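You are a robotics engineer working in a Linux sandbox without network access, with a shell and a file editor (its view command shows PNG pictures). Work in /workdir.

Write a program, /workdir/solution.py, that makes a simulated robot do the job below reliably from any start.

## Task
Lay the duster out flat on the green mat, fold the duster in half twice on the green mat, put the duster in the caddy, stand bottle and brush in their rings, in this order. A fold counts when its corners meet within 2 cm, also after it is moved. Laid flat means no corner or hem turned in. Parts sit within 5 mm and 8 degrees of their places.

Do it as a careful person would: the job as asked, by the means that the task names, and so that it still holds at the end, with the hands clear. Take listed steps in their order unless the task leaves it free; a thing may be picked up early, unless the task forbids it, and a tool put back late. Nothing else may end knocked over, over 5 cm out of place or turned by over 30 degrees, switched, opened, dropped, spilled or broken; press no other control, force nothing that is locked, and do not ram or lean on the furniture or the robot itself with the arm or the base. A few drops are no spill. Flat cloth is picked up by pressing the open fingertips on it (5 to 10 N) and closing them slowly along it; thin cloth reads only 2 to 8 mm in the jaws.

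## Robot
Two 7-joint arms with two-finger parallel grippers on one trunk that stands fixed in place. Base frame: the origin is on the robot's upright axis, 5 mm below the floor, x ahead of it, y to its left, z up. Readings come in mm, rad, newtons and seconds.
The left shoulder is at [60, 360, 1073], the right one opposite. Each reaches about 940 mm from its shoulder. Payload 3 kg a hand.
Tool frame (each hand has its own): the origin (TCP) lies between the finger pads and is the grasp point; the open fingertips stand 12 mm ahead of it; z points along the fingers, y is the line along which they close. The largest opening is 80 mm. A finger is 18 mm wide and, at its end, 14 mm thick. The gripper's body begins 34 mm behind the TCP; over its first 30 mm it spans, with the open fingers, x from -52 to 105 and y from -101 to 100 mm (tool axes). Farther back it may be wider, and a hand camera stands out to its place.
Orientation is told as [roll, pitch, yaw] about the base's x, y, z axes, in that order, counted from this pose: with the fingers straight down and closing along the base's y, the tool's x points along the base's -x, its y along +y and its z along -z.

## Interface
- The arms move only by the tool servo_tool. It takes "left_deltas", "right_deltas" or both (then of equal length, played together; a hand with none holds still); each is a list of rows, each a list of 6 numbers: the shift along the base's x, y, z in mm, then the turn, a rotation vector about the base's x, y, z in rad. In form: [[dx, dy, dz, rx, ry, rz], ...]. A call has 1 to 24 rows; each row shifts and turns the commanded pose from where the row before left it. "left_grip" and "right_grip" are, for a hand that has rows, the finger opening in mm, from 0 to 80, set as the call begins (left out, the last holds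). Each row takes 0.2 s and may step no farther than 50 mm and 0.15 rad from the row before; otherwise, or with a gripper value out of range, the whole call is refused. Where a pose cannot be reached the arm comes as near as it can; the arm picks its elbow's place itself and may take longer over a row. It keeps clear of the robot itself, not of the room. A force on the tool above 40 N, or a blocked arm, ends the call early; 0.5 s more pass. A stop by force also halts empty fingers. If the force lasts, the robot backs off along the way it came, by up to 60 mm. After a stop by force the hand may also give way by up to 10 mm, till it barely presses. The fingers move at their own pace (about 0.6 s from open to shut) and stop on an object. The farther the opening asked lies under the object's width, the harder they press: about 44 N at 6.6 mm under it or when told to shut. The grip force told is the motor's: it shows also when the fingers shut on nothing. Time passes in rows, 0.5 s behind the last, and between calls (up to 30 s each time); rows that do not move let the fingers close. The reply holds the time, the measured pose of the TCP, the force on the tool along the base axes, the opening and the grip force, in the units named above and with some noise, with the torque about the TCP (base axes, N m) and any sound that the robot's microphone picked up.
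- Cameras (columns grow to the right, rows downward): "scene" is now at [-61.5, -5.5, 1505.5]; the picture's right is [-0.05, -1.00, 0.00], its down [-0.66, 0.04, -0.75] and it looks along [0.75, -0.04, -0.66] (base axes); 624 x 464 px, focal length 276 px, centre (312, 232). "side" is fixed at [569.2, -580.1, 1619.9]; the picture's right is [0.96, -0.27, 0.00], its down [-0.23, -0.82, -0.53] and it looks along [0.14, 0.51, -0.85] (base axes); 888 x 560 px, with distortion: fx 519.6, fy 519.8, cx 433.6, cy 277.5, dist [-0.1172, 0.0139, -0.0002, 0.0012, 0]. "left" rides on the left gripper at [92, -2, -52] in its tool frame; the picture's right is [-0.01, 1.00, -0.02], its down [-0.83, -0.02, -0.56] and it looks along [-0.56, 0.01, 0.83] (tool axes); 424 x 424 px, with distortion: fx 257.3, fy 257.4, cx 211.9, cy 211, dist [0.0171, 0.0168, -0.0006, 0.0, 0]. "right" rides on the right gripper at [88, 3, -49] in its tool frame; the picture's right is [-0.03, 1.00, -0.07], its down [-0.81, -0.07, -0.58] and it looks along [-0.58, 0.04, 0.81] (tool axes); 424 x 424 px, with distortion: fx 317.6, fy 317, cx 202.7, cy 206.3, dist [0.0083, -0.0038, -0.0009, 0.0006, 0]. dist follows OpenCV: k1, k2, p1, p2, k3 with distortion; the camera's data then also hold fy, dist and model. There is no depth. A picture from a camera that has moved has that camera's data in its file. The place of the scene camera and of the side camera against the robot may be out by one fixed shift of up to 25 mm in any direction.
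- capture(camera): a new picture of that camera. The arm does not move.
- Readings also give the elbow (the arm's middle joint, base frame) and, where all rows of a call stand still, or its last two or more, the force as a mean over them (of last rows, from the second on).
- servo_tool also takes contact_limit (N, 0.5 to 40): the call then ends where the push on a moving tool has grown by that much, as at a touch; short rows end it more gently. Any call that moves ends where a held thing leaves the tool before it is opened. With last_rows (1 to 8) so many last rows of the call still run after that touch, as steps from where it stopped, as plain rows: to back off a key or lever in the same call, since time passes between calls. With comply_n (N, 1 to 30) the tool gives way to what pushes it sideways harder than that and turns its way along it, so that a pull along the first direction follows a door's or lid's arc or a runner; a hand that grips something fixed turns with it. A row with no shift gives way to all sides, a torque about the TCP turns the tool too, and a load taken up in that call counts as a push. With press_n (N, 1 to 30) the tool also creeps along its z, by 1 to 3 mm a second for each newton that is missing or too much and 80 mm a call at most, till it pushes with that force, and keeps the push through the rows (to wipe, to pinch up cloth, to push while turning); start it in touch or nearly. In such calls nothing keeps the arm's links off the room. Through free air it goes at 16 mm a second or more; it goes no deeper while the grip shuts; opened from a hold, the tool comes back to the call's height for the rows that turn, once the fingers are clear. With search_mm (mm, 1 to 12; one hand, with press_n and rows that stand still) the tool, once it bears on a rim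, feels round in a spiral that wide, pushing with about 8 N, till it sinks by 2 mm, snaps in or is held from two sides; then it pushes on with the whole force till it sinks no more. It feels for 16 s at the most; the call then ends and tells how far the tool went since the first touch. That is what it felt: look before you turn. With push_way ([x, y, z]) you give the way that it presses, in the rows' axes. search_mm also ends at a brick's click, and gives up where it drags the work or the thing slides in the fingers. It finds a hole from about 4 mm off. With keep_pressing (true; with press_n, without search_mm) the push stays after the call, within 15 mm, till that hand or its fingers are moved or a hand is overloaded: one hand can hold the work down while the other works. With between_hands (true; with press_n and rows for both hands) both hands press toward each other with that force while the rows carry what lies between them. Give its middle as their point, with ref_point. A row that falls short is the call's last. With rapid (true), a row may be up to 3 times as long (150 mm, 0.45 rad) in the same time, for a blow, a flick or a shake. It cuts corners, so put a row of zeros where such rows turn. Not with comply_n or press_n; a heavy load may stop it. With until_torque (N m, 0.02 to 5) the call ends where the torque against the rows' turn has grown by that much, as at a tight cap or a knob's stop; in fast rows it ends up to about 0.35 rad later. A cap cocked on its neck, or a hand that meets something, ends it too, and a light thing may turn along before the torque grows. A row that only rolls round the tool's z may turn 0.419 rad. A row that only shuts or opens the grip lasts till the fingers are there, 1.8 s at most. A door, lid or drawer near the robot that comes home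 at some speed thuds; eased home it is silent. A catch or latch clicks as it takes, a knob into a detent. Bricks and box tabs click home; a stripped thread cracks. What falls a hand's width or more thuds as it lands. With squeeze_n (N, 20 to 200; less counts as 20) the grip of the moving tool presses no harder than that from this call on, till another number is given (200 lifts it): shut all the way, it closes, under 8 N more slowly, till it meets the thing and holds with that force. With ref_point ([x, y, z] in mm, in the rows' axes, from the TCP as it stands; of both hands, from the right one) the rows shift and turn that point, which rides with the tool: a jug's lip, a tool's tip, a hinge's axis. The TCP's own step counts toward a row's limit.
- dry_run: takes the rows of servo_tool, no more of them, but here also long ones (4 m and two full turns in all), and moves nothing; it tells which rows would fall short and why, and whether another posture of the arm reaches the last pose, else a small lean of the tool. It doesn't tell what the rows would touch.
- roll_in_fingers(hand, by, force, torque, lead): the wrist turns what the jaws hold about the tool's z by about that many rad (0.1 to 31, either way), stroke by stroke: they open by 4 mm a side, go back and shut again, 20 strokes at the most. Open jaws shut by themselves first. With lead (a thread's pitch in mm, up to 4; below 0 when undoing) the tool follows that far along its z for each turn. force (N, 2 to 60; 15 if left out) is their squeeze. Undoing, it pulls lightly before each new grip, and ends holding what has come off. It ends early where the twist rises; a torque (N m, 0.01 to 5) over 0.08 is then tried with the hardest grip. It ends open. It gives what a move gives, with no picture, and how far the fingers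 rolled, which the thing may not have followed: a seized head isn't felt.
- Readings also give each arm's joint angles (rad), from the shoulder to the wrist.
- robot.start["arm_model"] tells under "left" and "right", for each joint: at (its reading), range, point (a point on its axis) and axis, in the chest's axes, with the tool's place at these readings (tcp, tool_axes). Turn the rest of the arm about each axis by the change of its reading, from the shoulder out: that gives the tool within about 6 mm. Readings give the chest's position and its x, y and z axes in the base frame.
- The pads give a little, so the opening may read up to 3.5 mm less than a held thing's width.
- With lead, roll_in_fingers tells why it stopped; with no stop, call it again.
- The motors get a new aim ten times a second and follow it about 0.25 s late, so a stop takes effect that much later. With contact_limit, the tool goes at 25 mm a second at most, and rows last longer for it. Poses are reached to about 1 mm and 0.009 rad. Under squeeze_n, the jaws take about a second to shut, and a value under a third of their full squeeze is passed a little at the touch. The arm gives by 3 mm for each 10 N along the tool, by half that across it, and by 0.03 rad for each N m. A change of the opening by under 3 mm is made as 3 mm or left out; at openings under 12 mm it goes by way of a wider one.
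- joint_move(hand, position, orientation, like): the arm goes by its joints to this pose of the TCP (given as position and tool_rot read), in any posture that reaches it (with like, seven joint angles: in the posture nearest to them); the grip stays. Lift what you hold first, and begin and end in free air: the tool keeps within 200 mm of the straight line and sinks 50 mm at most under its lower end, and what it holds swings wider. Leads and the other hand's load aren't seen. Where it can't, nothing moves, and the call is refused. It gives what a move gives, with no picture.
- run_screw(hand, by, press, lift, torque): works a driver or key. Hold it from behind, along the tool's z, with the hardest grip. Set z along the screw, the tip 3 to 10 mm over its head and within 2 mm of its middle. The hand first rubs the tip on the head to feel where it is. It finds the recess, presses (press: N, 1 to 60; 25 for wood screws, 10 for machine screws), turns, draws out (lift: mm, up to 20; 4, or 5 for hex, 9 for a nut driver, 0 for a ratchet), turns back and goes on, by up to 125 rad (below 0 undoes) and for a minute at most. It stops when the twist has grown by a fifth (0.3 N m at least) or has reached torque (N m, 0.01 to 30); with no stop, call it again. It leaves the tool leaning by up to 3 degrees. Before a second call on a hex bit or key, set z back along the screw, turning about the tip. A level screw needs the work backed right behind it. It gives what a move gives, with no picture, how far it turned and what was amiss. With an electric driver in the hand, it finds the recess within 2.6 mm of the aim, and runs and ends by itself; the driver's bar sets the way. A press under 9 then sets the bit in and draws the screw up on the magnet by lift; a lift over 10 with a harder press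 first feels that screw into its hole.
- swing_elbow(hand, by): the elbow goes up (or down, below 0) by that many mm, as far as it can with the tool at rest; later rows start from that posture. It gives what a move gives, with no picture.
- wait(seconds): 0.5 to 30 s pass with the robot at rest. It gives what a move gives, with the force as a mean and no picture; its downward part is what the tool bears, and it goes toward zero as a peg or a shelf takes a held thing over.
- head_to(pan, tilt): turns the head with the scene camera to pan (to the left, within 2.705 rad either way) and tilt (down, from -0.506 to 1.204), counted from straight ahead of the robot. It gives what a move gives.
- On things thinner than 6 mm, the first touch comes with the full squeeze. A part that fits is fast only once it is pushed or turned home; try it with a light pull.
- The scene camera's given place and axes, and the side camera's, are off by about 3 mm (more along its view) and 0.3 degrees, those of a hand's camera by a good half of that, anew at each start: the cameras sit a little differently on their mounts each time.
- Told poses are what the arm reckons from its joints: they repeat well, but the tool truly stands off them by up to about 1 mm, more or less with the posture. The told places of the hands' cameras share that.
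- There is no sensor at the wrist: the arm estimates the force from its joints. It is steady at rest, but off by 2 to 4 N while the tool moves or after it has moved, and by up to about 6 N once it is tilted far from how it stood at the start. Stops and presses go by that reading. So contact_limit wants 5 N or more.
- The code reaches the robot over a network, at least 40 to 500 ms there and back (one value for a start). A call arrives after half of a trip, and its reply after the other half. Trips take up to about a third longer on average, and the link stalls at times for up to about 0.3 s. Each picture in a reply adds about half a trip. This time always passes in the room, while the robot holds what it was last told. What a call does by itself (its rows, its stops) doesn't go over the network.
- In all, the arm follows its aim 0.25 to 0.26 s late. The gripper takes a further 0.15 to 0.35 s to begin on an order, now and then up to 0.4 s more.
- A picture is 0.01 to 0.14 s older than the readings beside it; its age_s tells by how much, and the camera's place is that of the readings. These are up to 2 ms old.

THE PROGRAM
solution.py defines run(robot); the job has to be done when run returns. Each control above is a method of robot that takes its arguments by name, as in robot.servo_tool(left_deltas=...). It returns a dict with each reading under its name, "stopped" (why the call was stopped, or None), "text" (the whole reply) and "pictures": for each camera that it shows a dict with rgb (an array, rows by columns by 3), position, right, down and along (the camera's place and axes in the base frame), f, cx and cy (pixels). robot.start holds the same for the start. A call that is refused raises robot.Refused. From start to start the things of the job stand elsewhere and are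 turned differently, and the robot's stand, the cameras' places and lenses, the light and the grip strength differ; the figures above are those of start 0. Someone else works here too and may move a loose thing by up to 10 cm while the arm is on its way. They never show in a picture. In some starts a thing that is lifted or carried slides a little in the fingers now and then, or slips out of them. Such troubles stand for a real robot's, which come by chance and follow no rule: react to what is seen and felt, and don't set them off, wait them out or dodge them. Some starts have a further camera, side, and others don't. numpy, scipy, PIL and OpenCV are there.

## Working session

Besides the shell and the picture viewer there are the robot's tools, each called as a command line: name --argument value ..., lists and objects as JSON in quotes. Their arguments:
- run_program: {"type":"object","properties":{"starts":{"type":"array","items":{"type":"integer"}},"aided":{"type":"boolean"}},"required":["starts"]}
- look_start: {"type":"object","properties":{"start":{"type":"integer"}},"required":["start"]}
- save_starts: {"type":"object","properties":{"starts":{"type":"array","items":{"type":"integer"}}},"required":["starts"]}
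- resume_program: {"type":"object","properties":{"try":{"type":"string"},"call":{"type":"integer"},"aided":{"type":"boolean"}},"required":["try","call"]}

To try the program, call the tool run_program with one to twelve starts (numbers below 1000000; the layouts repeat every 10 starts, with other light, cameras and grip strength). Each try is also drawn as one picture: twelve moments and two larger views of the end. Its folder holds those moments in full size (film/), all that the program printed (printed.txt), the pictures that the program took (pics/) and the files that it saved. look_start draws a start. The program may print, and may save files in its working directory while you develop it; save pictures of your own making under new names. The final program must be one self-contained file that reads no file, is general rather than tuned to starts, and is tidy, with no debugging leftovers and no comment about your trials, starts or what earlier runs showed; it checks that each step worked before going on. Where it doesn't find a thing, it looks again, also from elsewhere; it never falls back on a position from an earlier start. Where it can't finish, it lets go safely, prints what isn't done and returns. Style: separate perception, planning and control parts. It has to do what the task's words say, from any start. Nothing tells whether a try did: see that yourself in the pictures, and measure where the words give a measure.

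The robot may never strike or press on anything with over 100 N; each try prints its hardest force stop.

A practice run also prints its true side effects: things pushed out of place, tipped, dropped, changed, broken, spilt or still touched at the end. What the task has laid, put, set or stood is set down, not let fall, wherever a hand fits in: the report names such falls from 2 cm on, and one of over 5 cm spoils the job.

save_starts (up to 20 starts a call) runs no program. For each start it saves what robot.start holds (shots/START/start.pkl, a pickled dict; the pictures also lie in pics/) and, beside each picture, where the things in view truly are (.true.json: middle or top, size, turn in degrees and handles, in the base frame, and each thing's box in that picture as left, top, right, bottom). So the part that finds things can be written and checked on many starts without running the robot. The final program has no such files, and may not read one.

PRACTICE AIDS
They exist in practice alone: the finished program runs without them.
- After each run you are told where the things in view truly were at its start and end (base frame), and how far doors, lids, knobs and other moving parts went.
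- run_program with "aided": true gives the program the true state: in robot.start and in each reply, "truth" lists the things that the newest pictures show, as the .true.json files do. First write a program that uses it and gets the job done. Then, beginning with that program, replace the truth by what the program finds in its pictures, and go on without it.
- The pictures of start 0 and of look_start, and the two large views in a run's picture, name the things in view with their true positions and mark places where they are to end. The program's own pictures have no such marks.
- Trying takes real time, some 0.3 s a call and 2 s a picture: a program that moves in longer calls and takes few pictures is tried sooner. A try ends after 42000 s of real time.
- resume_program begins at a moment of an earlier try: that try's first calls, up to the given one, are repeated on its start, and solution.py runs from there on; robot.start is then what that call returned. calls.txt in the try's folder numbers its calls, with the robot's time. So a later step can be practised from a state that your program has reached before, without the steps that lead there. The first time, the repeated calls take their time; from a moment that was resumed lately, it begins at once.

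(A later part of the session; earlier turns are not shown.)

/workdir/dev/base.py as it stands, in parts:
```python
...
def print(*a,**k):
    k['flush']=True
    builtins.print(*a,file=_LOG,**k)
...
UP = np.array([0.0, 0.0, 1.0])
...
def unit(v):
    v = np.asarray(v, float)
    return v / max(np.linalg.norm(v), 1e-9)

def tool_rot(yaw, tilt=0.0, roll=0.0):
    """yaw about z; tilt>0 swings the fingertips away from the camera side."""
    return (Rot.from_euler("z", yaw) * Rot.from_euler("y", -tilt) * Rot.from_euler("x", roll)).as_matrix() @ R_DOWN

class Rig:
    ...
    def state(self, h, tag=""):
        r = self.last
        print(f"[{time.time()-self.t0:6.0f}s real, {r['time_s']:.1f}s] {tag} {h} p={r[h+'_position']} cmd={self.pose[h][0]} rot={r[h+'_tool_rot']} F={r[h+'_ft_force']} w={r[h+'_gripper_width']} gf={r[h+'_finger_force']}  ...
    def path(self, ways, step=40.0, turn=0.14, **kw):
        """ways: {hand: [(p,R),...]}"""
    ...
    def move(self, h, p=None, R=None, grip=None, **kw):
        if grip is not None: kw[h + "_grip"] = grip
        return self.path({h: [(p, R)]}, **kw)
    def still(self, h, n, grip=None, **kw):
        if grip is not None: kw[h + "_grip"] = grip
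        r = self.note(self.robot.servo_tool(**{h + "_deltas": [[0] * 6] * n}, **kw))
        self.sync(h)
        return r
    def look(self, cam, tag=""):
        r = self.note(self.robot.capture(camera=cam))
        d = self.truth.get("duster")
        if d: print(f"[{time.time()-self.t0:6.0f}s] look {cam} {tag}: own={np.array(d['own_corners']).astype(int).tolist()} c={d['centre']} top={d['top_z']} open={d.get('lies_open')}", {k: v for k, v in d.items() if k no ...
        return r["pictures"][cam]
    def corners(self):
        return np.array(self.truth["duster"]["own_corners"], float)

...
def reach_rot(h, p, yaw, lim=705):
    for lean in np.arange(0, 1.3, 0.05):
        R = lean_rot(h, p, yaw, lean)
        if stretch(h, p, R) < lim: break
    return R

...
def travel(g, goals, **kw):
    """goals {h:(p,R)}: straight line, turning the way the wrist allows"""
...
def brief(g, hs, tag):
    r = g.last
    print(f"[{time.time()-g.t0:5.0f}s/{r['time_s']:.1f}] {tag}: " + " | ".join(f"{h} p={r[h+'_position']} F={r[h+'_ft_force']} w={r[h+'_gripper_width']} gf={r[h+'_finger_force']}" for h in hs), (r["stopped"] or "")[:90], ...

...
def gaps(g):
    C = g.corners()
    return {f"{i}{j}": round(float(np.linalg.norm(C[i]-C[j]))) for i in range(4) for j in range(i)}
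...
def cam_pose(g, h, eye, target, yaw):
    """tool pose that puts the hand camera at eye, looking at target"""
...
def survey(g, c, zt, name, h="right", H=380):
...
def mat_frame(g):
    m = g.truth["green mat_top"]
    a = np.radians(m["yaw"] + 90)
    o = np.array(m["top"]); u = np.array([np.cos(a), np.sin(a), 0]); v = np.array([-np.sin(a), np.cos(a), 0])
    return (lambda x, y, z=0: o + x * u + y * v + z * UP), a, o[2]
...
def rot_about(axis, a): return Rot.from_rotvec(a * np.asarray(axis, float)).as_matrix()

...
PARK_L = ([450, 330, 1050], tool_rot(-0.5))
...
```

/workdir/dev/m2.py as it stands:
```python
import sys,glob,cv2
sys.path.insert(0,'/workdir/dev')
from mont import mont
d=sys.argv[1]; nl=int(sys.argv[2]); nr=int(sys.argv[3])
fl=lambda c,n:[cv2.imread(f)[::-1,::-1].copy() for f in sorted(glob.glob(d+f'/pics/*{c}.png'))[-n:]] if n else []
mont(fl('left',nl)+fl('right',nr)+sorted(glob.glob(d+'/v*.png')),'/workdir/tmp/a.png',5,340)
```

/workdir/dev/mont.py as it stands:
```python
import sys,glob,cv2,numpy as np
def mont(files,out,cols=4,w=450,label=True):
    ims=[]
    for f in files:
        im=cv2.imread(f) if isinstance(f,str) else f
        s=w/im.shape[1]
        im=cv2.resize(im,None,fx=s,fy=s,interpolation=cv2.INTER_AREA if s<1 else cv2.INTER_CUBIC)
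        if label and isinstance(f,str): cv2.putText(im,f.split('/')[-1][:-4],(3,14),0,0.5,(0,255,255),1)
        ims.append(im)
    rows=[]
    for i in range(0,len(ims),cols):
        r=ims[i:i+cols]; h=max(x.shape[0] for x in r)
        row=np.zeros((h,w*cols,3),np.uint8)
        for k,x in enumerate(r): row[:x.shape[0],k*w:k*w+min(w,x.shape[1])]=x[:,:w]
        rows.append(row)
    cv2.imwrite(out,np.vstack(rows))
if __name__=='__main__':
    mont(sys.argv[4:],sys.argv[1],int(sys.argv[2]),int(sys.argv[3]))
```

```bash
cd /workdir; cut -c1-250 runs/011_start18/log.txt; python dev/m2.py runs/011_start18 0 7
```

```text
[     1s] look scene : own=[[771, -253, 745], [761, -228, 769], [770, -251, 765], [766, -250, 751]] c=[686.0, -184.0, 755.0] top=777.0 open=0.26 {}
[     3s] look right : own=[[771, -253, 745], [761, -228, 769], [770, -251, 765], [766, -250, 751]] c=[686.0, -184.0, 755.0] top=777.0 open=0.26 {}
tilt 0.4
[   16s/133.1] pressed: left p=[685.8, -185.7, 769.8] F=[-0.1, 2.2, 6.2] w=79.2 gf=0.2 
[    17s] look right : own=[[772, -254, 745], [761, -229, 770], [770, -252, 765], [766, -251, 751]] c=[686.0, -184.0, 754.0] top=774.0 open=0.26 {}
[   27s/136.5] shut: left p=[686.3, -185.9, 770.2] F=[-0.4, 2.0, 8.9] w=16.4 gf=29.7 
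[    28s] look right : own=[[759, -242, 745], [752, -224, 765], [758, -241, 763], [754, -239, 751]] c=[687.0, -187.0, 759.0] top=797.0 open=0.17 {}
[   36s/138.8] up: left p=[685.5, -182.9, 866.4] F=[0.2, 1.1, -0.9] w=16.0 gf=28.0 
[    37s] look right : own=[[761, -184, 796], [756, -216, 849], [765, -215, 817], [760, -205, 810]] c=[688.0, -183.0, 841.0] top=891.0 open=0.13 {}
[   51s/143.1] over: left p=[722.4, 235.3, 877.1] F=[1.0, -0.3, -0.3] w=16.0 gf=28.1 
[    68s] look right : own=[[799, 236, 807], [794, 203, 860], [803, 204, 828], [798, 214, 821]] c=[725.0, 236.0, 851.0] top=901.0 open=0.12 {}
[   76s/148.9] down: left p=[724.2, 234.8, 782.3] F=[1.5, 2.0, 8.0] w=16.0 gf=28.0 
[    77s] look right : own=[[799, 234, 749], [790, 198, 784], [799, 185, 760], [795, 198, 749]] c=[727.0, 233.0, 769.0] top=810.0 open=0.15 {}
[    94s] look right : own=[[797, 232, 750], [798, 175, 788], [807, 180, 751], [794, 198, 749]] c=[728.0, 226.0, 770.0] top=805.0 open=0.19 {}
   short left [723. 235. 876.] [720.9 237.5 868.2] ["left joints allow a turn about the tool's z of: [1.571, -1.396]"]
[    98s] look right : own=[[797, 232, 750], [800, 174, 786], [808, 180, 750], [794, 198, 749]] c=[728.0, 225.0, 770.0] top=805.0 open=0.19 {}
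{'10': 68, '20': 53, '21': 37, '30': 34, '31': 45, '32': 23}
[    98s] look left : own=[[797, 232, 750], [800, 174, 786], [808, 180, 750], [794, 198, 749]] c=[728.0, 225.0, 770.0] top=805.0 open=0.19 {}
[   101s] look left caddy: own=[[797, 232, 750], [800, 174, 786], [808, 180, 750], [794, 198, 749]] c=[728.0, 225.0, 770.0] top=805.0 open=0.19 {}
```

View /workdir/tmp/a.png

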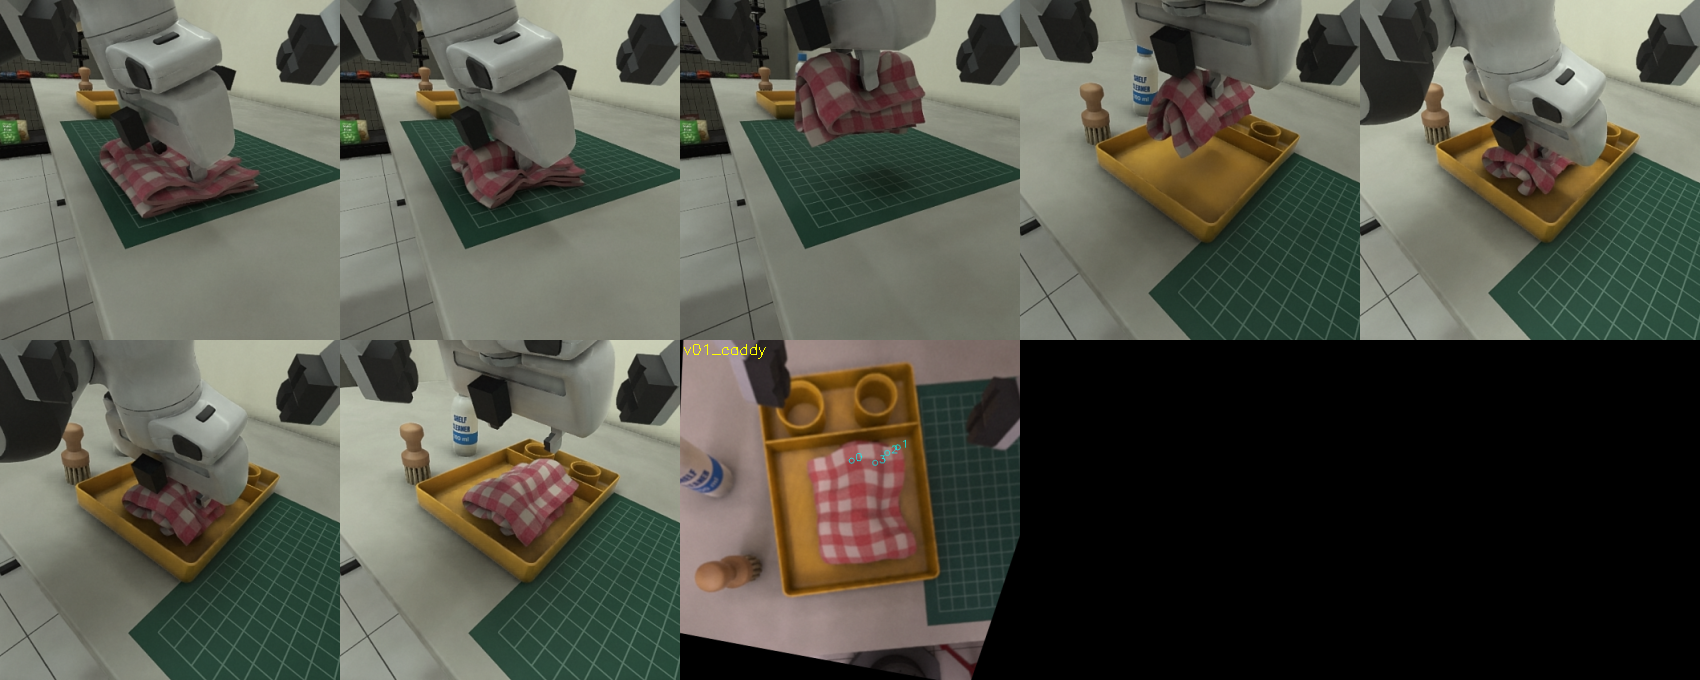

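```bash
cd /workdir/dev; cat > e9.py <<'EOF'
def carry2(g, h, obs, nang, reach, dyaw, opening=56, pitch=0.0, press=8, hi=170):
    M, a, zt = mat_frame(g)
    c = np.array(g.truth["duster"]["centre"]); c[2] = zt
    bay = g.truth["caddy_top"]; b = np.array(bay["top"]); ab = np.radians(bay["yaw"] + 90)
    th = a + 0.03
    n0 = rot_about(UP, th + nang) @ [1, 0, 0]; n1 = rot_about(UP, ab + nang) @ [1, 0, 0]
    p = c + reach * n0; q = b + reach * n1
    R0 = reach_rot(h, p + 25 * UP, th + nang + dyaw); R1 = rot_about(UP, ab - th) @ R0
    print("R0", R0[:, 2], p, q)
    travel(g, {h: (p + 100 * UP, R0)}, **{h + "_grip": opening})
    g.move(h, p + 55 * UP); g.move(h, p + 10 * UP, step=4, contact_limit=6)
    g.still(h, 3, press_n=press, push_way=[0,0,-1]); brief(g, [h], "pressed"); g.look(obs)
    g.still(h, 2, press_n=press, grip=0, push_way=[0,0,-1]); brief(g, [h], "shut"); g.look(obs)
    hz = g.pose[h][0][2] - zt
    g.move(h, p + hi * UP - 40 * n0, step=20); brief(g, [h], "up"); g.look(obs)
    g.move(h, q + hi * UP - 80 * n1, R1, step=25); brief(g, [h], "over")
    travel(g, {obs: cam_pose(g, obs, b + [-280, -160, 200], b + 40 * UP, 0.6)}); g.look(obs)
    g.path({h: [(q + 110 * UP - 70 * n1, R1), (q + 70 * UP - 35 * n1, R1)]}, step=15); g.look(obs)
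    g.path({h: [(q + (hz + 12) * UP - 12 * n1, R1), (q + (hz + 2) * UP, R1)]}, step=10); brief(g, [h], "down"); g.look(obs)
    g.still(h, 3, grip=opening); g.look(obs)
    g.move(h, q + 130 * UP, step=20); g.look(obs)
    print(gaps(g))
    survey(g, b, zt + 15, "caddy", h=h, H=300)

def run(robot):
    g = Rig(robot)
    g.look("scene")
    M, a, zt = mat_frame(g)
    C = g.corners(); c = np.array(g.truth["duster"]["centre"])
    travel(g, {"left": PARK_L})
    travel(g, {"right": cam_pose(g, "right", c + [-250, -200, 150], c + 40 * UP, 0.7)}, right_grip=80)
    carry2(g, "left", "right", np.pi / 2, 60, 0.0, opening=60)
EOF
cat base.py e9.py > ../solution.py
```

```text
(no output)
```

resume_program --try "009_start18" --call 70 --aided true

```text
start 18: the program ran to its end; ended at 160 s after 27 calls; force stops 0; side effects: none; picture: runs/012_start18/film.png
truly, at the start (base frame, mm): duster middle [813.0, -329.0, 762.0], its own corners [[803.0, -354.0, 745.0], [920.0, -368.0, 745.0], [783.0, -219.0, 746.0], [662.0, -387.0, 747.0]], 35% lying open; green mat top [752.0, -72.0, 742.0], turned -85.0 degrees; caddy top [723.0, 235.0, 746.0], turned -83.0 degrees; caddy middle [763.0, 240.0, 762.0], turned -83.0 degrees; shelf cleaner bottle middle [771.0, 434.0, 813.0], turned -61.0 degrees; round shelf brush middle [642.0, 387.0, 790.0], turned -78.0 degrees
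truly, at the end (base frame, mm): duster middle [720.0, 231.0, 767.0], its own corners [[771.0, 173.0, 749.0], [783.0, 185.0, 774.0], [787.0, 169.0, 779.0], [783.0, 162.0, 767.0]], 20% lying open; green mat top [752.0, -72.0, 742.0], turned -85.0 degrees; caddy top [723.0, 235.0, 746.0], turned -83.0 degrees; caddy middle [763.0, 240.0, 762.0], turned -83.0 degrees; shelf cleaner bottle middle [771.0, 434.0, 813.0], turned -61.0 degrees; round shelf brush middle [642.0, 387.0, 790.0], turned -78.0 degrees
```

```bash
cd /workdir; cut -c1-200 runs/012_start18/log.txt; python dev/m2.py runs/012_start18 0 8
```

```text
[     0s] look scene : own=[[771, -253, 745], [761, -228, 769], [770, -251, 765], [766, -250, 751]] c=[686.0, -184.0, 755.0] top=777.0 open=0.26 {}
[     3s] look right : own=[[771, -253, 745], [761, -228, 769], [770, -251, 765], [766, -250, 751]] c=[686.0, -184.0, 755.0] top=777.0 open=0.26 {}
R0 [ 0.  0. -1.] [ 679.  -124.4  742. ] [715.7 294.6 746. ]
[   15s/133.7] pressed: left p=[679.2, -124.5, 768.7] F=[1.2, 0.4, 6.2] w=60.0 gf=0.0 
[    16s] look right : own=[[771, -254, 745], [761, -228, 769], [770, -251, 765], [766, -251, 751]] c=[686.0, -184.0, 753.0] top=772.0 open=0.26 {}
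[   25s/136.4] shut: left p=[679.6, -124.5, 768.4] F=[0.7, 0.1, 6.6] w=16.0 gf=29.6 
[    26s] look right : own=[[772, -245, 745], [758, -221, 769], [770, -243, 764], [766, -243, 751]] c=[686.0, -180.0, 755.0] top=781.0 open=0.21 {}
   short left [ 683.7 -164.1  912. ] [ 679.4 -141.7  831.9] ['left hand out of reach, approached as far as the arm can: row 4 (row 4: joint 7 at its end (1 is at the shoulder); short by 4.0 mm and 0.0
[   33s/138.2] up: left p=[679.4, -141.7, 831.9] F=[-0.5, 0.4, -1.4] w=14.6 gf=25.9 
[    34s] look right : own=[[763, -229, 745], [751, -216, 768], [763, -231, 757], [758, -229, 750]] c=[685.0, -187.0, 789.0] top=843.0 open=0.16 {}
[   50s/142.2] over: left p=[726.4, 216.0, 916.0] F=[0.3, 1.0, -0.6] w=14.6 gf=25.4 
   short right [523.9 125.1 951.1] [518.4 -47.5 940.8] ['right hand out of reach, approached as far as the arm can: row 8 (row 8: the arm would meet the other arm; short by 22.0 mm and 0.017 rad)', "r
[    64s] look right : own=[[773, 169, 785], [787, 149, 841], [785, 151, 809], [779, 157, 800]] c=[730.0, 175.0, 869.0] top=927.0 open=0.14 {}
[    73s] look right : own=[[771, 173, 749], [789, 167, 773], [797, 149, 772], [791, 145, 759]] c=[724.0, 208.0, 780.0] top=827.0 open=0.17 {}
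[   83s/150.1] down: left p=[717.8, 291.6, 777.6] F=[0.9, -5.3, 6.0] w=14.4 gf=25.5 
[    84s] look right : own=[[771, 173, 749], [784, 188, 775], [789, 171, 778], [785, 164, 767]] c=[721.0, 233.0, 765.0] top=796.0 open=0.18 {}
[   100s] look right : own=[[771, 173, 749], [785, 186, 774], [790, 171, 779], [785, 163, 768]] c=[722.0, 232.0, 766.0] top=795.0 open=0.2 {}
[   104s] look right : own=[[771, 173, 749], [783, 185, 774], [787, 169, 779], [783, 162, 767]] c=[720.0, 231.0, 767.0] top=799.0 open=0.2 {}
{'10': 30, '20': 34, '21': 17, '30': 24, '31': 24, '32': 14}
[   105s] look left : own=[[771, 173, 749], [783, 185, 774], [787, 169, 779], [783, 162, 767]] c=[720.0, 231.0, 767.0] top=799.0 open=0.2 {}
[   107s] look left caddy: own=[[771, 173, 749], [783, 185, 774], [787, 169, 779], [783, 162, 767]] c=[720.0, 231.0, 767.0] top=799.0 open=0.2 {}
```

View /workdir/tmp/a.png

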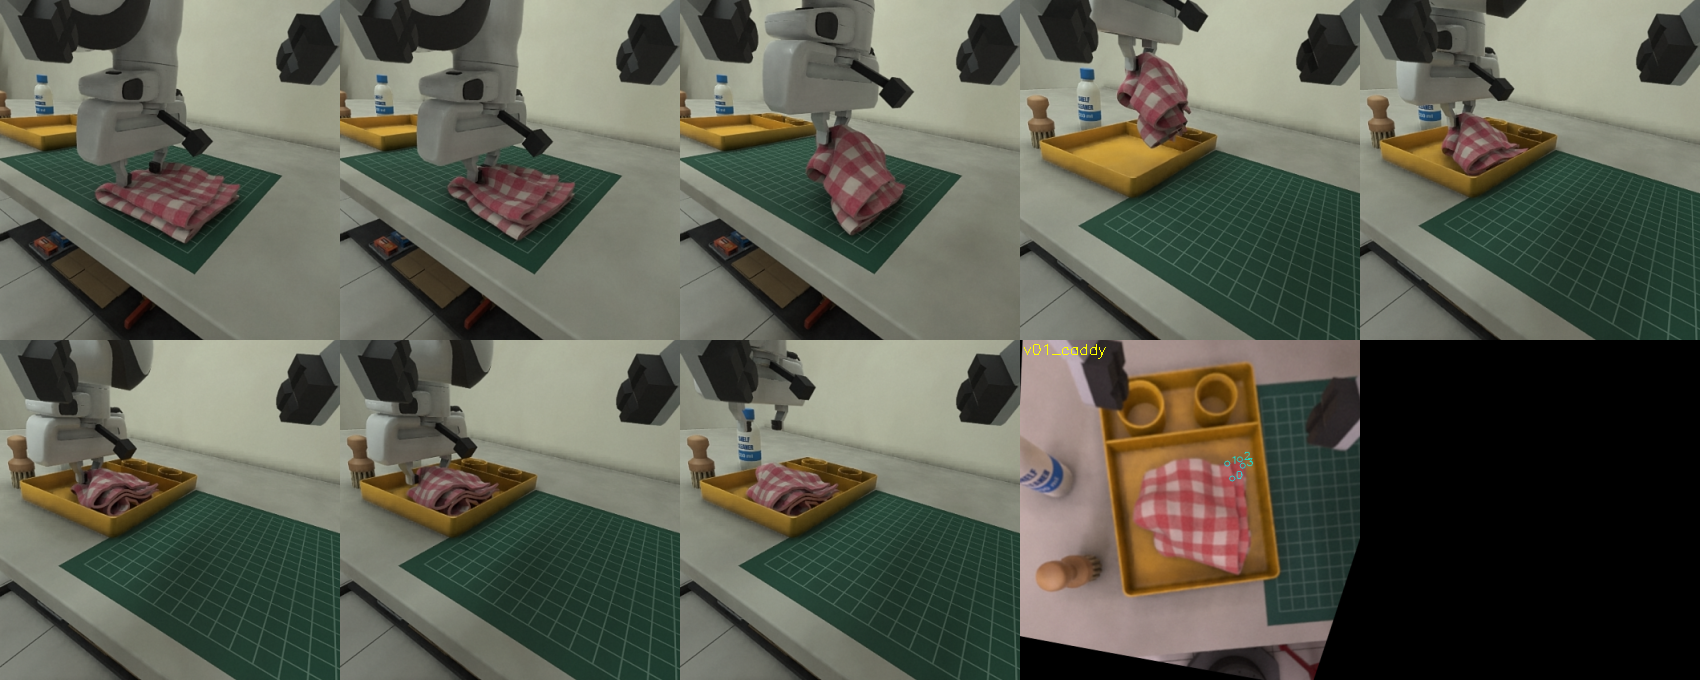

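```bash
cd /workdir/dev; cat > e9.py <<'EOF'
def side_rot(th, phi, cam):
    """fingers point along heading th, phi from straight down, closing in the vertical plane; cam=+1 puts the camera on the left"""
    u = np.array([np.cos(th), np.sin(th), 0]); v = np.cross(UP, u)
    z = np.sin(phi) * u - np.cos(phi) * UP; x = cam * v
    return np.c_[x, np.cross(z, x), z]

def run(robot):
    g = Rig(robot)
    g.look("scene")
    M, a, zt = mat_frame(g)
    C = g.corners(); c = np.array(g.truth["duster"]["centre"]); c[2] = zt
    u = unit(M(1, 0) - M(0, 0)); v = np.cross(UP, u)
    travel(g, {"left": cam_pose(g, "left", c + [-250, 260, 150], c + [-80, 0, 20], -0.9)})
    h = "right"; obs = "left"
    p = c - 30 * u
    d = (c - M(-210, 0)) @ u - 80 + 30
    print("slide", d)
    R = tool_rot(a)
    travel(g, {h: (p + 80 * UP, R)}, right_grip=70)
    g.move(h, p + 50 * UP); g.move(h, p + 10 * UP, step=4, contact_limit=5)
    g.still(h, 2, press_n=5); brief(g, [h], "pressed"); g.look(obs)
    g.move(h, g.pose[h][0] - d * u, step=8, press_n=5); brief(g, [h], "slid"); g.look(obs)
    g.move(h, g.pose[h][0] + 80 * UP); g.look(obs); print(gaps(g))
    survey(g, c - d * u, zt, "edge", H=300)
EOF
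cat base.py e9.py > ../solution.py
```

```text
(no output)
```

resume_program --try "009_start18" --call 70 --aided true

```text
start 18: the program ran to its end; ended at 133 s after 15 calls; force stops 0; side effects: none; picture: runs/013_start18/film.png
truly, at the start (base frame, mm): duster middle [813.0, -329.0, 762.0], its own corners [[803.0, -354.0, 745.0], [920.0, -368.0, 745.0], [783.0, -219.0, 746.0], [662.0, -387.0, 747.0]], 35% lying open; green mat top [752.0, -72.0, 742.0], turned -85.0 degrees; caddy top [723.0, 235.0, 746.0], turned -83.0 degrees; caddy middle [763.0, 240.0, 762.0], turned -83.0 degrees; shelf cleaner bottle middle [771.0, 434.0, 813.0], turned -61.0 degrees; round shelf brush middle [642.0, 387.0, 790.0], turned -78.0 degrees
truly, at the end (base frame, mm): duster middle [604.0, -191.0, 754.0], its own corners [[690.0, -261.0, 745.0], [680.0, -236.0, 770.0], [688.0, -259.0, 765.0], [685.0, -258.0, 751.0]], 26% lying open; green mat top [752.0, -72.0, 742.0], turned -85.0 degrees; caddy top [723.0, 235.0, 746.0], turned -83.0 degrees; caddy middle [763.0, 240.0, 762.0], turned -83.0 degrees; shelf cleaner bottle middle [771.0, 434.0, 813.0], turned -61.0 degrees; round shelf brush middle [642.0, 387.0, 790.0], turned -78.0 degrees
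```

```bash
cd /workdir; cut -c1-200 runs/013_start18/log.txt; tail -1 runs/013_start18/calls.txt; python dev/m2.py runs/013_start18 3 0
```

```text
[     1s] look scene : own=[[771, -253, 745], [761, -228, 769], [770, -251, 765], [766, -250, 751]] c=[686.0, -184.0, 755.0] top=777.0 open=0.26 {}
[     1s] look left : own=[[771, -253, 745], [761, -228, 769], [770, -251, 765], [766, -250, 751]] c=[686.0, -184.0, 755.0] top=777.0 open=0.26 {}
slide 84.48970673820708
[   13s/125.9] pressed: right p=[656.4, -185.7, 770.6] F=[-0.2, 0.0, 3.7] w=69.6 gf=0.1 
[    14s] look left : own=[[771, -253, 745], [761, -228, 769], [770, -251, 765], [766, -250, 751]] c=[686.0, -183.0, 754.0] top=773.0 open=0.26 {}
[   22s/129.1] slid: right p=[572.8, -194.2, 769.8] F=[3.5, 1.1, 4.8] w=69.4 gf=0.2 
[    23s] look left : own=[[690, -261, 745], [680, -236, 770], [688, -259, 765], [685, -258, 751]] c=[604.0, -191.0, 753.0] top=774.0 open=0.26 {}
[    26s] look left : own=[[690, -261, 745], [680, -236, 770], [688, -259, 765], [685, -258, 751]] c=[604.0, -191.0, 754.0] top=773.0 open=0.26 {}
{'10': 37, '20': 20, '21': 25, '30': 8, '31': 29, '32': 14}
[    27s] look right : own=[[690, -261, 745], [680, -236, 770], [688, -259, 765], [685, -258, 751]] c=[604.0, -191.0, 754.0] top=773.0 open=0.26 {}
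[    29s] look right edge: own=[[690, -261, 745], [680, -236, 770], [688, -259, 765], [685, -258, 751]] c=[604.0, -191.0, 754.0] top=773.0 open=0.26 {}
85 133.1 s capture
```

View /workdir/tmp/a.png

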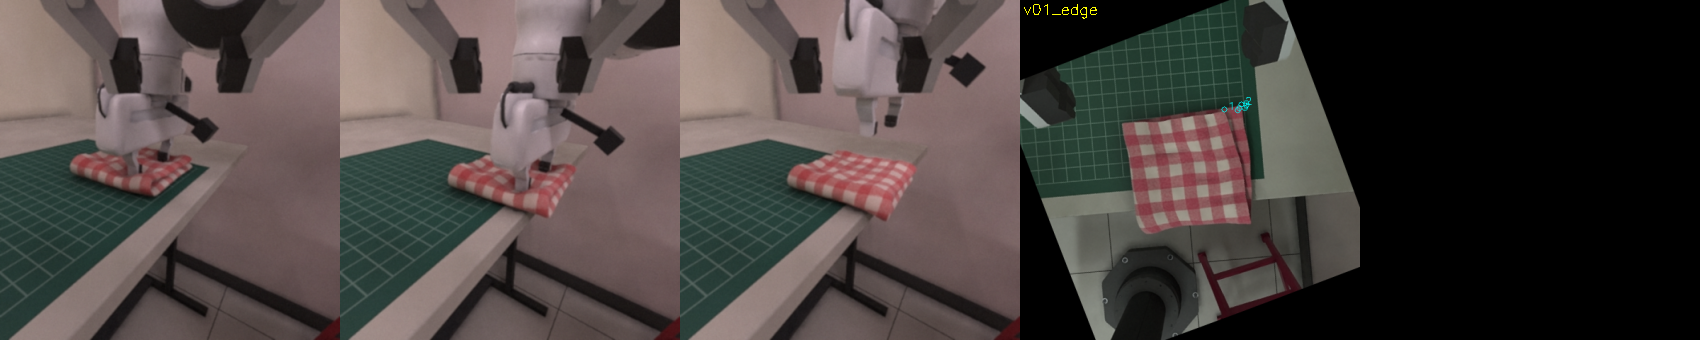

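```bash
cd /workdir/dev; cat >> base.py <<'EOF'

def side_rot(th, phi, cam):
    """fingers point along heading th, phi from straight down, closing in the vertical plane; cam=+1 puts the camera on the left"""
    u = np.array([np.cos(th), np.sin(th), 0]); v = np.cross(UP, u)
    z = np.sin(phi) * u - np.cos(phi) * UP; x = cam * v
    return np.c_[x, np.cross(z, x), z]
EOF
cat > e10.py <<'EOF'
def run(robot):
    g = Rig(robot)
    g.look("scene")
    M, a, zt = mat_frame(g)
    c = np.array(g.truth["duster"]["centre"]); c[2] = zt
    u = unit(M(1, 0) - M(0, 0)); v = np.cross(UP, u)
    bay = g.truth["caddy_top"]; b = np.array(bay["top"]); ab = np.radians(bay["yaw"] + 90)
    ub = rot_about(UP, ab) @ [1, 0, 0]
    h = "left"; obs = "right"; cam = -1
    travel(g, {obs: cam_pose(g, obs, c + [0, -300, 130], c + [0, 0, 60], 1.5)})
    p = c - 58 * u + 12 * UP
    R = side_rot(a, 1.35, cam)
    travel(g, {h: (p - 70 * u + 130 * UP, side_rot(a, 0.6, cam))}, left_grip=70)
    g.move(h, p - 50 * u, R); g.state(h)
    g.move(h, p, step=10); g.state(h); g.look(obs)
    g.still(h, 2, grip=0); brief(g, [h], "shut"); g.look(obs)
    g.move(h, p + 150 * UP + 30 * u, step=20); g.state(h); g.look(obs)
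    q = b - 58 * ub
    g.move(h, q + 170 * UP + 40 * ub, side_rot(ab, 1.35, cam), step=25); g.state(h)
    travel(g, {obs: cam_pose(g, obs, b + [0, -330, 170], b + 50 * UP, 1.5)}); g.look(obs)
    g.move(h, q + 110 * UP + 40 * ub, side_rot(ab, 1.35, cam), step=15); g.look(obs)
    g.move(h, q + 80 * UP + 25 * ub, side_rot(ab, 1.05, cam), step=10); g.look(obs)
    g.move(h, q + 52 * UP + 10 * ub, side_rot(ab, 0.75, cam), step=10); g.state(h); g.look(obs)
    g.still(h, 3, grip=36); g.look(obs)
    g.move(h, g.pose[h][0] - 45 * g.pose[h][1][:, 2], step=10); g.look(obs)
    g.move(h, g.pose[h][0] + 100 * UP); g.look(obs)
    print(gaps(g))
    survey(g, b, zt + 15, "caddy", h=h, H=300)
EOF
cat base.py e10.py > ../solution.py
```

```text
(no output)
```

resume_program --try "013_start18" --call 85 --aided true

```text
start 18: the program ran to its end; ended at 170 s after 30 calls; force stops 0; side effects: none; picture: runs/014_start18/film.png
truly, at the start (base frame, mm): duster middle [813.0, -329.0, 762.0], its own corners [[803.0, -354.0, 745.0], [920.0, -368.0, 745.0], [783.0, -219.0, 746.0], [662.0, -387.0, 747.0]], 35% lying open; green mat top [752.0, -72.0, 742.0], turned -85.0 degrees; caddy top [723.0, 235.0, 746.0], turned -83.0 degrees; caddy middle [763.0, 240.0, 762.0], turned -83.0 degrees; shelf cleaner bottle middle [771.0, 434.0, 813.0], turned -61.0 degrees; round shelf brush middle [642.0, 387.0, 790.0], turned -78.0 degrees
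truly, at the end (base frame, mm): duster middle [604.0, -191.0, 754.0], its own corners [[690.0, -261.0, 745.0], [680.0, -236.0, 770.0], [688.0, -259.0, 765.0], [685.0, -258.0, 751.0]], 26% lying open; green mat top [752.0, -72.0, 742.0], turned -85.0 degrees; caddy top [646.0, 223.0, 746.0], turned -84.0 degrees; caddy middle [686.0, 227.0, 762.0], turned -84.0 degrees; shelf cleaner bottle middle [771.0, 434.0, 813.0], turned -61.0 degrees; round shelf brush middle [642.0, 387.0, 790.0], turned -78.0 degrees
truly, parts that move: shelf light switch turns from -7 (shut) to 7 (open) degrees: 7 at the start, 7 to 7 on the way, 7 at the end; ceiling light switch turns from -7 (shut) to 7 (open) degrees: 7 at the start, 7 to 7 on the way, 7 at the end
```

```bash
cd /workdir; cut -c1-240 runs/014_start18/log.txt; tail -1 runs/014_start18/calls.txt; python dev/m2.py runs/014_start18 0 10
```

```text
[     1s] look scene : own=[[690, -261, 745], [680, -236, 770], [688, -259, 765], [685, -258, 751]] c=[604.0, -191.0, 754.0] top=773.0 open=0.26 {}
[     1s] look right : own=[[690, -261, 745], [680, -236, 770], [688, -259, 765], [685, -258, 751]] c=[604.0, -191.0, 754.0] top=773.0 open=0.26 {}
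   short left [ 476.5 -202.2  884. ] [ 482.9 -121.4  892.5] ['left hand out of reach, approached as far as the arm can: row 1 (row 1: joint 5, 6 at its end (1 is at the shoulder); short by 6.0 mm and 0.122 rad)', "left joints allow a turn a
   short left [ 496.4 -200.4  754. ] [ 482.5 -121.3  892.2] ['left hand out of reach, approached as far as the arm can: row 1 (row 1: joint 5, 6 at its end (1 is at the shoulder); short by 11.0 mm and 0.122 rad)', "left joints allow a turn 
[     6s real, 143.4s]  left p=[482.5, -121.3, 892.2] cmd=[ 482.5 -121.3  892.2] rot=[0.213, 0.443, -3.063] F=[0.2, -0.5, -0.4] w=70.0 gf=0.1 q=[-1.81, -0.801, 2.539, 1.45, -2.852, -0.574, 0.794] stop=None pics=[]
   short left [ 546.2 -196.1  754. ] [ 497.1 -137.6  861. ] ['left hand out of reach, approached as far as the arm can: row 5 (row 5: joint 5, 6 at its end (1 is at the shoulder); short by 12.0 mm and 0.0 rad)', "left joints allow a turn ab
[     7s real, 145.1s]  left p=[497.1, -137.6, 861.0] cmd=[ 497.1 -137.6  861. ] rot=[0.22, 0.45, -3.068] F=[1.0, 0.3, -0.3] w=70.0 gf=0.0 q=[-1.852, -0.913, 2.552, 1.335, -2.8, -0.572, 0.775] stop=None pics=[]
[     8s] look right : own=[[690, -261, 745], [680, -236, 770], [688, -259, 765], [685, -258, 751]] c=[604.0, -191.0, 754.0] top=773.0 open=0.26 {}
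[    9s/147.0] shut: left p=[497.1, -137.8, 861.2] F=[1.1, 0.2, -0.1] w=0.0 gf=21.4 
[    10s] look right : own=[[690, -261, 745], [680, -236, 770], [688, -259, 765], [685, -258, 751]] c=[604.0, -191.0, 754.0] top=773.0 open=0.26 {}
   short left [ 576.1 -193.4  904. ] [ 498.1 -138.7  863.3] ['left hand out of reach, approached as far as the arm can: row 1 (row 1: joint 5, 6 at its end (1 is at the shoulder); short by 16.0 mm and 0.0 rad)', "left joints allow a turn ab
[    10s real, 148.1s]  left p=[498.1, -138.7, 863.3] cmd=[ 498.1 -138.7  863.3] rot=[0.22, 0.45, -3.068] F=[0.4, 0.5, -1.9] w=0.0 gf=22.1 q=[-1.854, -0.916, 2.55, 1.326, -2.798, -0.578, 0.775] stop=None pics=[]
[    11s] look right : own=[[690, -261, 745], [680, -236, 770], [688, -259, 765], [685, -258, 751]] c=[604.0, -191.0, 754.0] top=773.0 open=0.26 {}
[    13s real, 152.6s]  left p=[704.4, 232.3, 915.9] cmd=[705.1 232.8 916. ] rot=[-1.351, 0.005, 1.686] F=[-1.1, -0.3, -1.4] w=0.0 gf=21.9 q=[-1.698, -1.121, 1.929, 2.032, -2.745, 0.405, -0.791] stop=None pics=[]
[    16s] look right : own=[[690, -261, 745], [680, -236, 770], [688, -259, 765], [685, -258, 751]] c=[604.0, -191.0, 754.0] top=773.0 open=0.26 {}
[    17s] look right : own=[[690, -261, 745], [680, -236, 770], [688, -259, 765], [685, -258, 751]] c=[604.0, -191.0, 754.0] top=773.0 open=0.26 {}
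[    19s] look right : own=[[690, -261, 745], [680, -236, 770], [688, -259, 765], [685, -258, 751]] c=[604.0, -191.0, 754.0] top=773.0 open=0.26 {}
[    20s real, 160.9s]  left p=[674.0, 228.0, 797.4] cmd=[675.4 229.2 798. ] rot=[-0.738, 0.002, 1.695] F=[13.0, 2.0, 15.2] w=0.0 gf=21.9 q=[-2.365, -0.799, 2.571, 1.784, -2.876, -0.003, -1.223] stop=None pics=[]
[    21s] look right : own=[[690, -261, 745], [680, -236, 770], [688, -259, 765], [685, -258, 751]] c=[604.0, -191.0, 754.0] top=773.0 open=0.26 {}
[    23s] look right : own=[[690, -261, 745], [680, -236, 770], [688, -259, 765], [685, -258, 751]] c=[604.0, -191.0, 754.0] top=773.0 open=0.26 {}
   short left [643.7 224.5 830.2] [639.3 224.7 824.1] ["left joints allow a turn about the tool's z of: [2.443, -4.014]"]
[    24s] look right : own=[[690, -261, 745], [680, -236, 770], [688, -259, 765], [685, -258, 751]] c=[604.0, -191.0, 754.0] top=773.0 open=0.26 {}
[    26s] look right : own=[[690, -261, 745], [680, -236, 770], [688, -259, 765], [685, -258, 751]] c=[604.0, -191.0, 754.0] top=773.0 open=0.26 {}
{'10': 37, '20': 20, '21': 25, '30': 8, '31': 29, '32': 14}
[    26s] look left : own=[[690, -261, 745], [680, -236, 770], [688, -259, 765], [685, -258, 751]] c=[604.0, -191.0, 754.0] top=773.0 open=0.26 {}
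   short left [735.5 232.7 974.3] [662.8 227.3 935.8] ['left hand out of reach, approached as far as the arm can: row 5 (row 5: joint 6 at its end (1 is at the shoulder); short by 4.0 mm and 0.07 rad)', "left joints allow a turn about the t
[    28s] look left caddy: own=[[690, -261, 745], [680, -236, 770], [688, -259, 765], [685, -258, 751]] c=[604.0, -191.0, 754.0] top=773.0 open=0.26 {}
115 169.4 s capture
```

View /workdir/tmp/a.png

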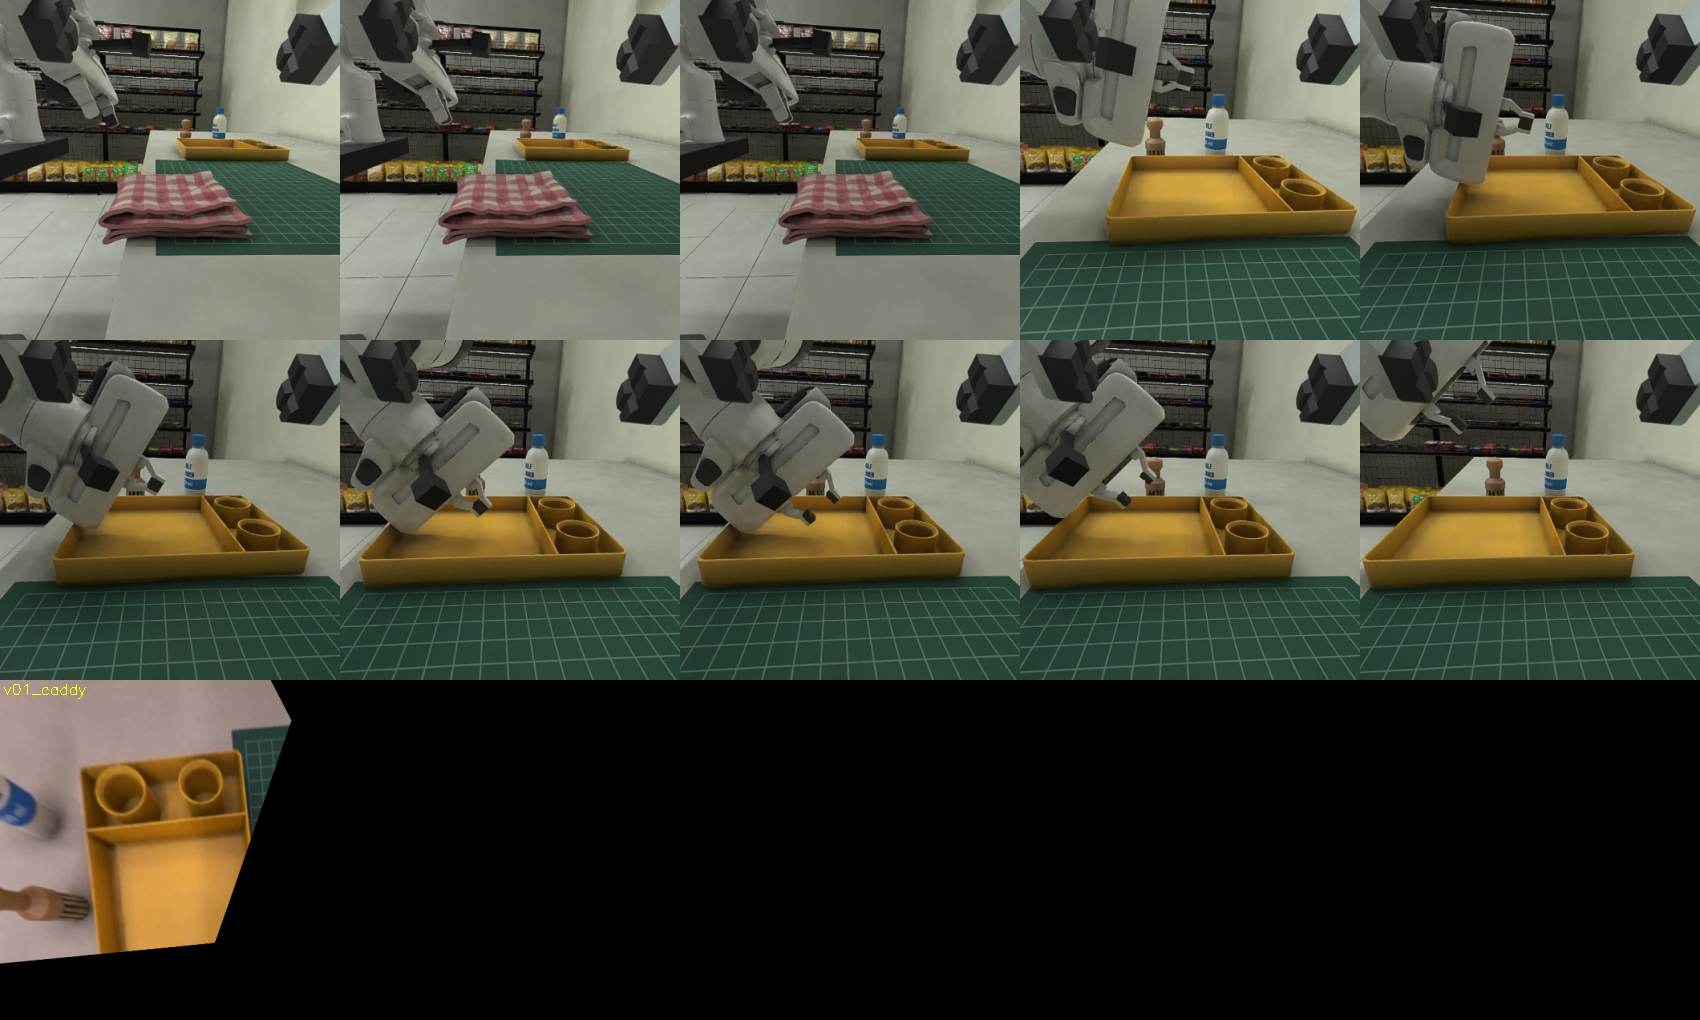

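```bash
cd /workdir; python - <<'EOF'
import pickle,numpy as np
s=pickle.load(open('shots/18/start.pkl','rb'))
print({k:(v if k not in('pictures','arm_model','text','truth') else '...') for k,v in s.items()})
for h in ('left','right'):
    print(h, s['arm_model'][h] if h=='left' else {k:v for k,v in s['arm_model'][h].items() if k!='joints'})
print([k for k in s['arm_model']])
print({k:(v if k!='rgb' else v.shape) for k,v in s['pictures']['left'].items()})
EOF
cat shots/18/pics/000_scene.true.json | head -c 2500
```

```text
{'stopped': None, 'text': '...', 'time_s': 0.0, 'left_position': [635.5, 290.9, 1074.8], 'left_tool_rot': [0.0, 0.0, 0.0], 'left_ft_force': [0.0, 0.0, 0.0], 'left_moment': [0.0, 0.0, 0.0], 'left_gripper_width': 80.0, 'left_finger_force': 0.0, 'left_joint angles': [0.075, 0.093, 0.045, 1.943, -0.005, 1.107, 0.122], 'left_elbow': [170.9, 348.0, 1380.0], 'right_position': [569.7, -191.7, 1091.1], 'right_tool_rot': [0.0, -0.002, 0.0], 'right_ft_force': [0.0, 0.0, 0.0], 'right_moment': [0.0, 0.0, 0.0], 'right_gripper_width': 80.0, 'right_finger_force': 0.0, 'right_joint angles': [0.237, -0.047, 0.08, 2.073, 0.003, 1.114, 0.316], 'right_elbow': [123.9, -337.8, 1392.9], 'chest position': [-0.1, 0.0, 1072.9], 'chest axes': [[1.0, 0.0, 0.0], [0.0, 1.0, 0.0], [0.0, 0.0, 1.0]], 'head pan, tilt': [-0.009, 0.745], 'pictures': '...', 'arm_model': '...'}
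left {'at': [0.07557, 0.09268, 0.04538, 1.94238, -0.00489, 1.10706, 0.122], 'range': [[-2.86234, 2.86234], [-1.72788, 1.72788], [-2.86234, 2.86234], [0.10472, 3.03687], [-2.86234, 2.86234], [-0.57596, 3.12414], [-3.64774, 2.07694]], 'point': [[60.0, 360.0, 0.0], [60.0, 360.0, 0.0], [89.2, 357.8, 314.6], [170.7, 347.9, 307.0], [548.2, 301.7, 208.9], [548.2, 301.7, 208.9], [635.5, 290.9, 101.8]], 'axis': [[0.0, 0.0, -1.0], [0.0754, 0.9972, 0.0], [-0.0923, 0.007, -0.9957], [0.1204, 0.9927, -0.0042], [-0.8874, 0.1095, 0.4477], [0.1226, 0.9925, 0.0002], [0.0005, -0.0003, 1.0]], 'slides': [False, False, False, False, False, False, False], 'tcp': [635.4, 290.9, 1.8], 'tool_axes': [[-1.0, 0.0009, 0.0005], [0.0009, 1.0, 0.0003], [-0.0005, 0.0003, -1.0]]}
right {'at': [0.23789, -0.04765, 0.08029, 2.0738, 0.00349, 1.11439, 0.31608], 'range': [[-2.86234, 2.86234], [-1.72788, 1.72788], [-2.86234, 2.86234], [0.10472, 3.03687], [-2.86234, 2.86234], [-0.57596, 3.12414], [-3.64774, 2.07694]], 'point': [[60.0, -360.0, 0.0], [60.0, -360.0, 0.0], [45.4, -363.5, 315.6], [123.6, -337.7, 319.6], [485.8, -218.9, 224.7], [485.8, -218.9, 224.7], [569.5, -191.5, 117.8]], 'axis': [[0.0, 0.0, 1.0], [-0.2357, 0.9718, 0.0], [-0.0463, -0.0112, 0.9989], [-0.3128, 0.9498, -0.0038], [0.8535, 0.2793, -0.4399], [-0.3114, 0.9503, -0.0006], [0.0011, -0.0003, -1.0]], 'slides': [False, False, False, False, False, False, False], 'tcp': [569.6, -191.5, 17.8], 'tool_axes': [[-1.0, -0.0005, -0.0011], [-0.0005, 1.0, -0.0003], [0.0011, -0.0003, -1.0]]}
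['left', 'right']
{'position': array([ 545.2,  290. , 1126.1]), 'right': array([-0.0138,  0.9998,  0.018 ]), 'down': array([0.8421, 0.0019, 0.5393]), 'along': array([ 0.5391,  0.0226, -0.8419]), 'f': 258.8, 'cx': 209.5, 'cy': 209.1, 'fy': 259.2, 'dist': array([ 0.0008,  0.0025, -0.0013, -0.0011,  0.    ]), 'model': 'radial', 'age_s': 0.035, 'rgb': (424, 424, 3)}
{"time_s": 0.0, "things": [{"name": "duster", "centre": [813.0, -329.0, 762.0], "corners": [[831.0, -220.0, 747.0], [662.0, -387.0, 747.0], [750.0, -419.0, 746.0], [927.0, -355.0, 747.0]], "top_z": 806.0, "own_corners": [[803.0, -354.0, 745.0], [920.0, -368.0, 745.0], [783.0, -219.0, 746.0], [662.0, -387.0, 747.0]], "lies_open": 0.35, "box": [357, 199, 409, 242]}, {"name": "green mat", "top": [752.0, -72.0, 742.0], "size": [420.0, 360.0], "yaw": -85.0}, {"name": "caddy", "top": [723.0, 235.0, 746.0], "size": [200.0, 200.0], "yaw": -83.0}, {"name": "caddy", "centre": [763.0, 240.0, 762.0], "size": [210.0, 290.0, 40.0], "yaw": -83.0, "tilt": 0, "foot_top_z": [742.0, 782.0], "box": [222, 200, 278, 256]}, {"name": "shelf cleaner bottle", "centre": [771.0, 434.0, 813.0], "size": [49.0, 49.0, 142.0], "yaw": -61.0, "tilt": 0, "foot_top_z": [742.0, 884.0], "box": [193, 199, 213, 231]}, {"name": "round shelf brush", "centre": [642.0, 387.0, 790.0], "size": [42.0, 42.0, 96.0], "yaw": -78.0, "tilt": 0, "foot_top_z": [742.0, 838.0], "box": [199, 230, 215, 254]}]}
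```

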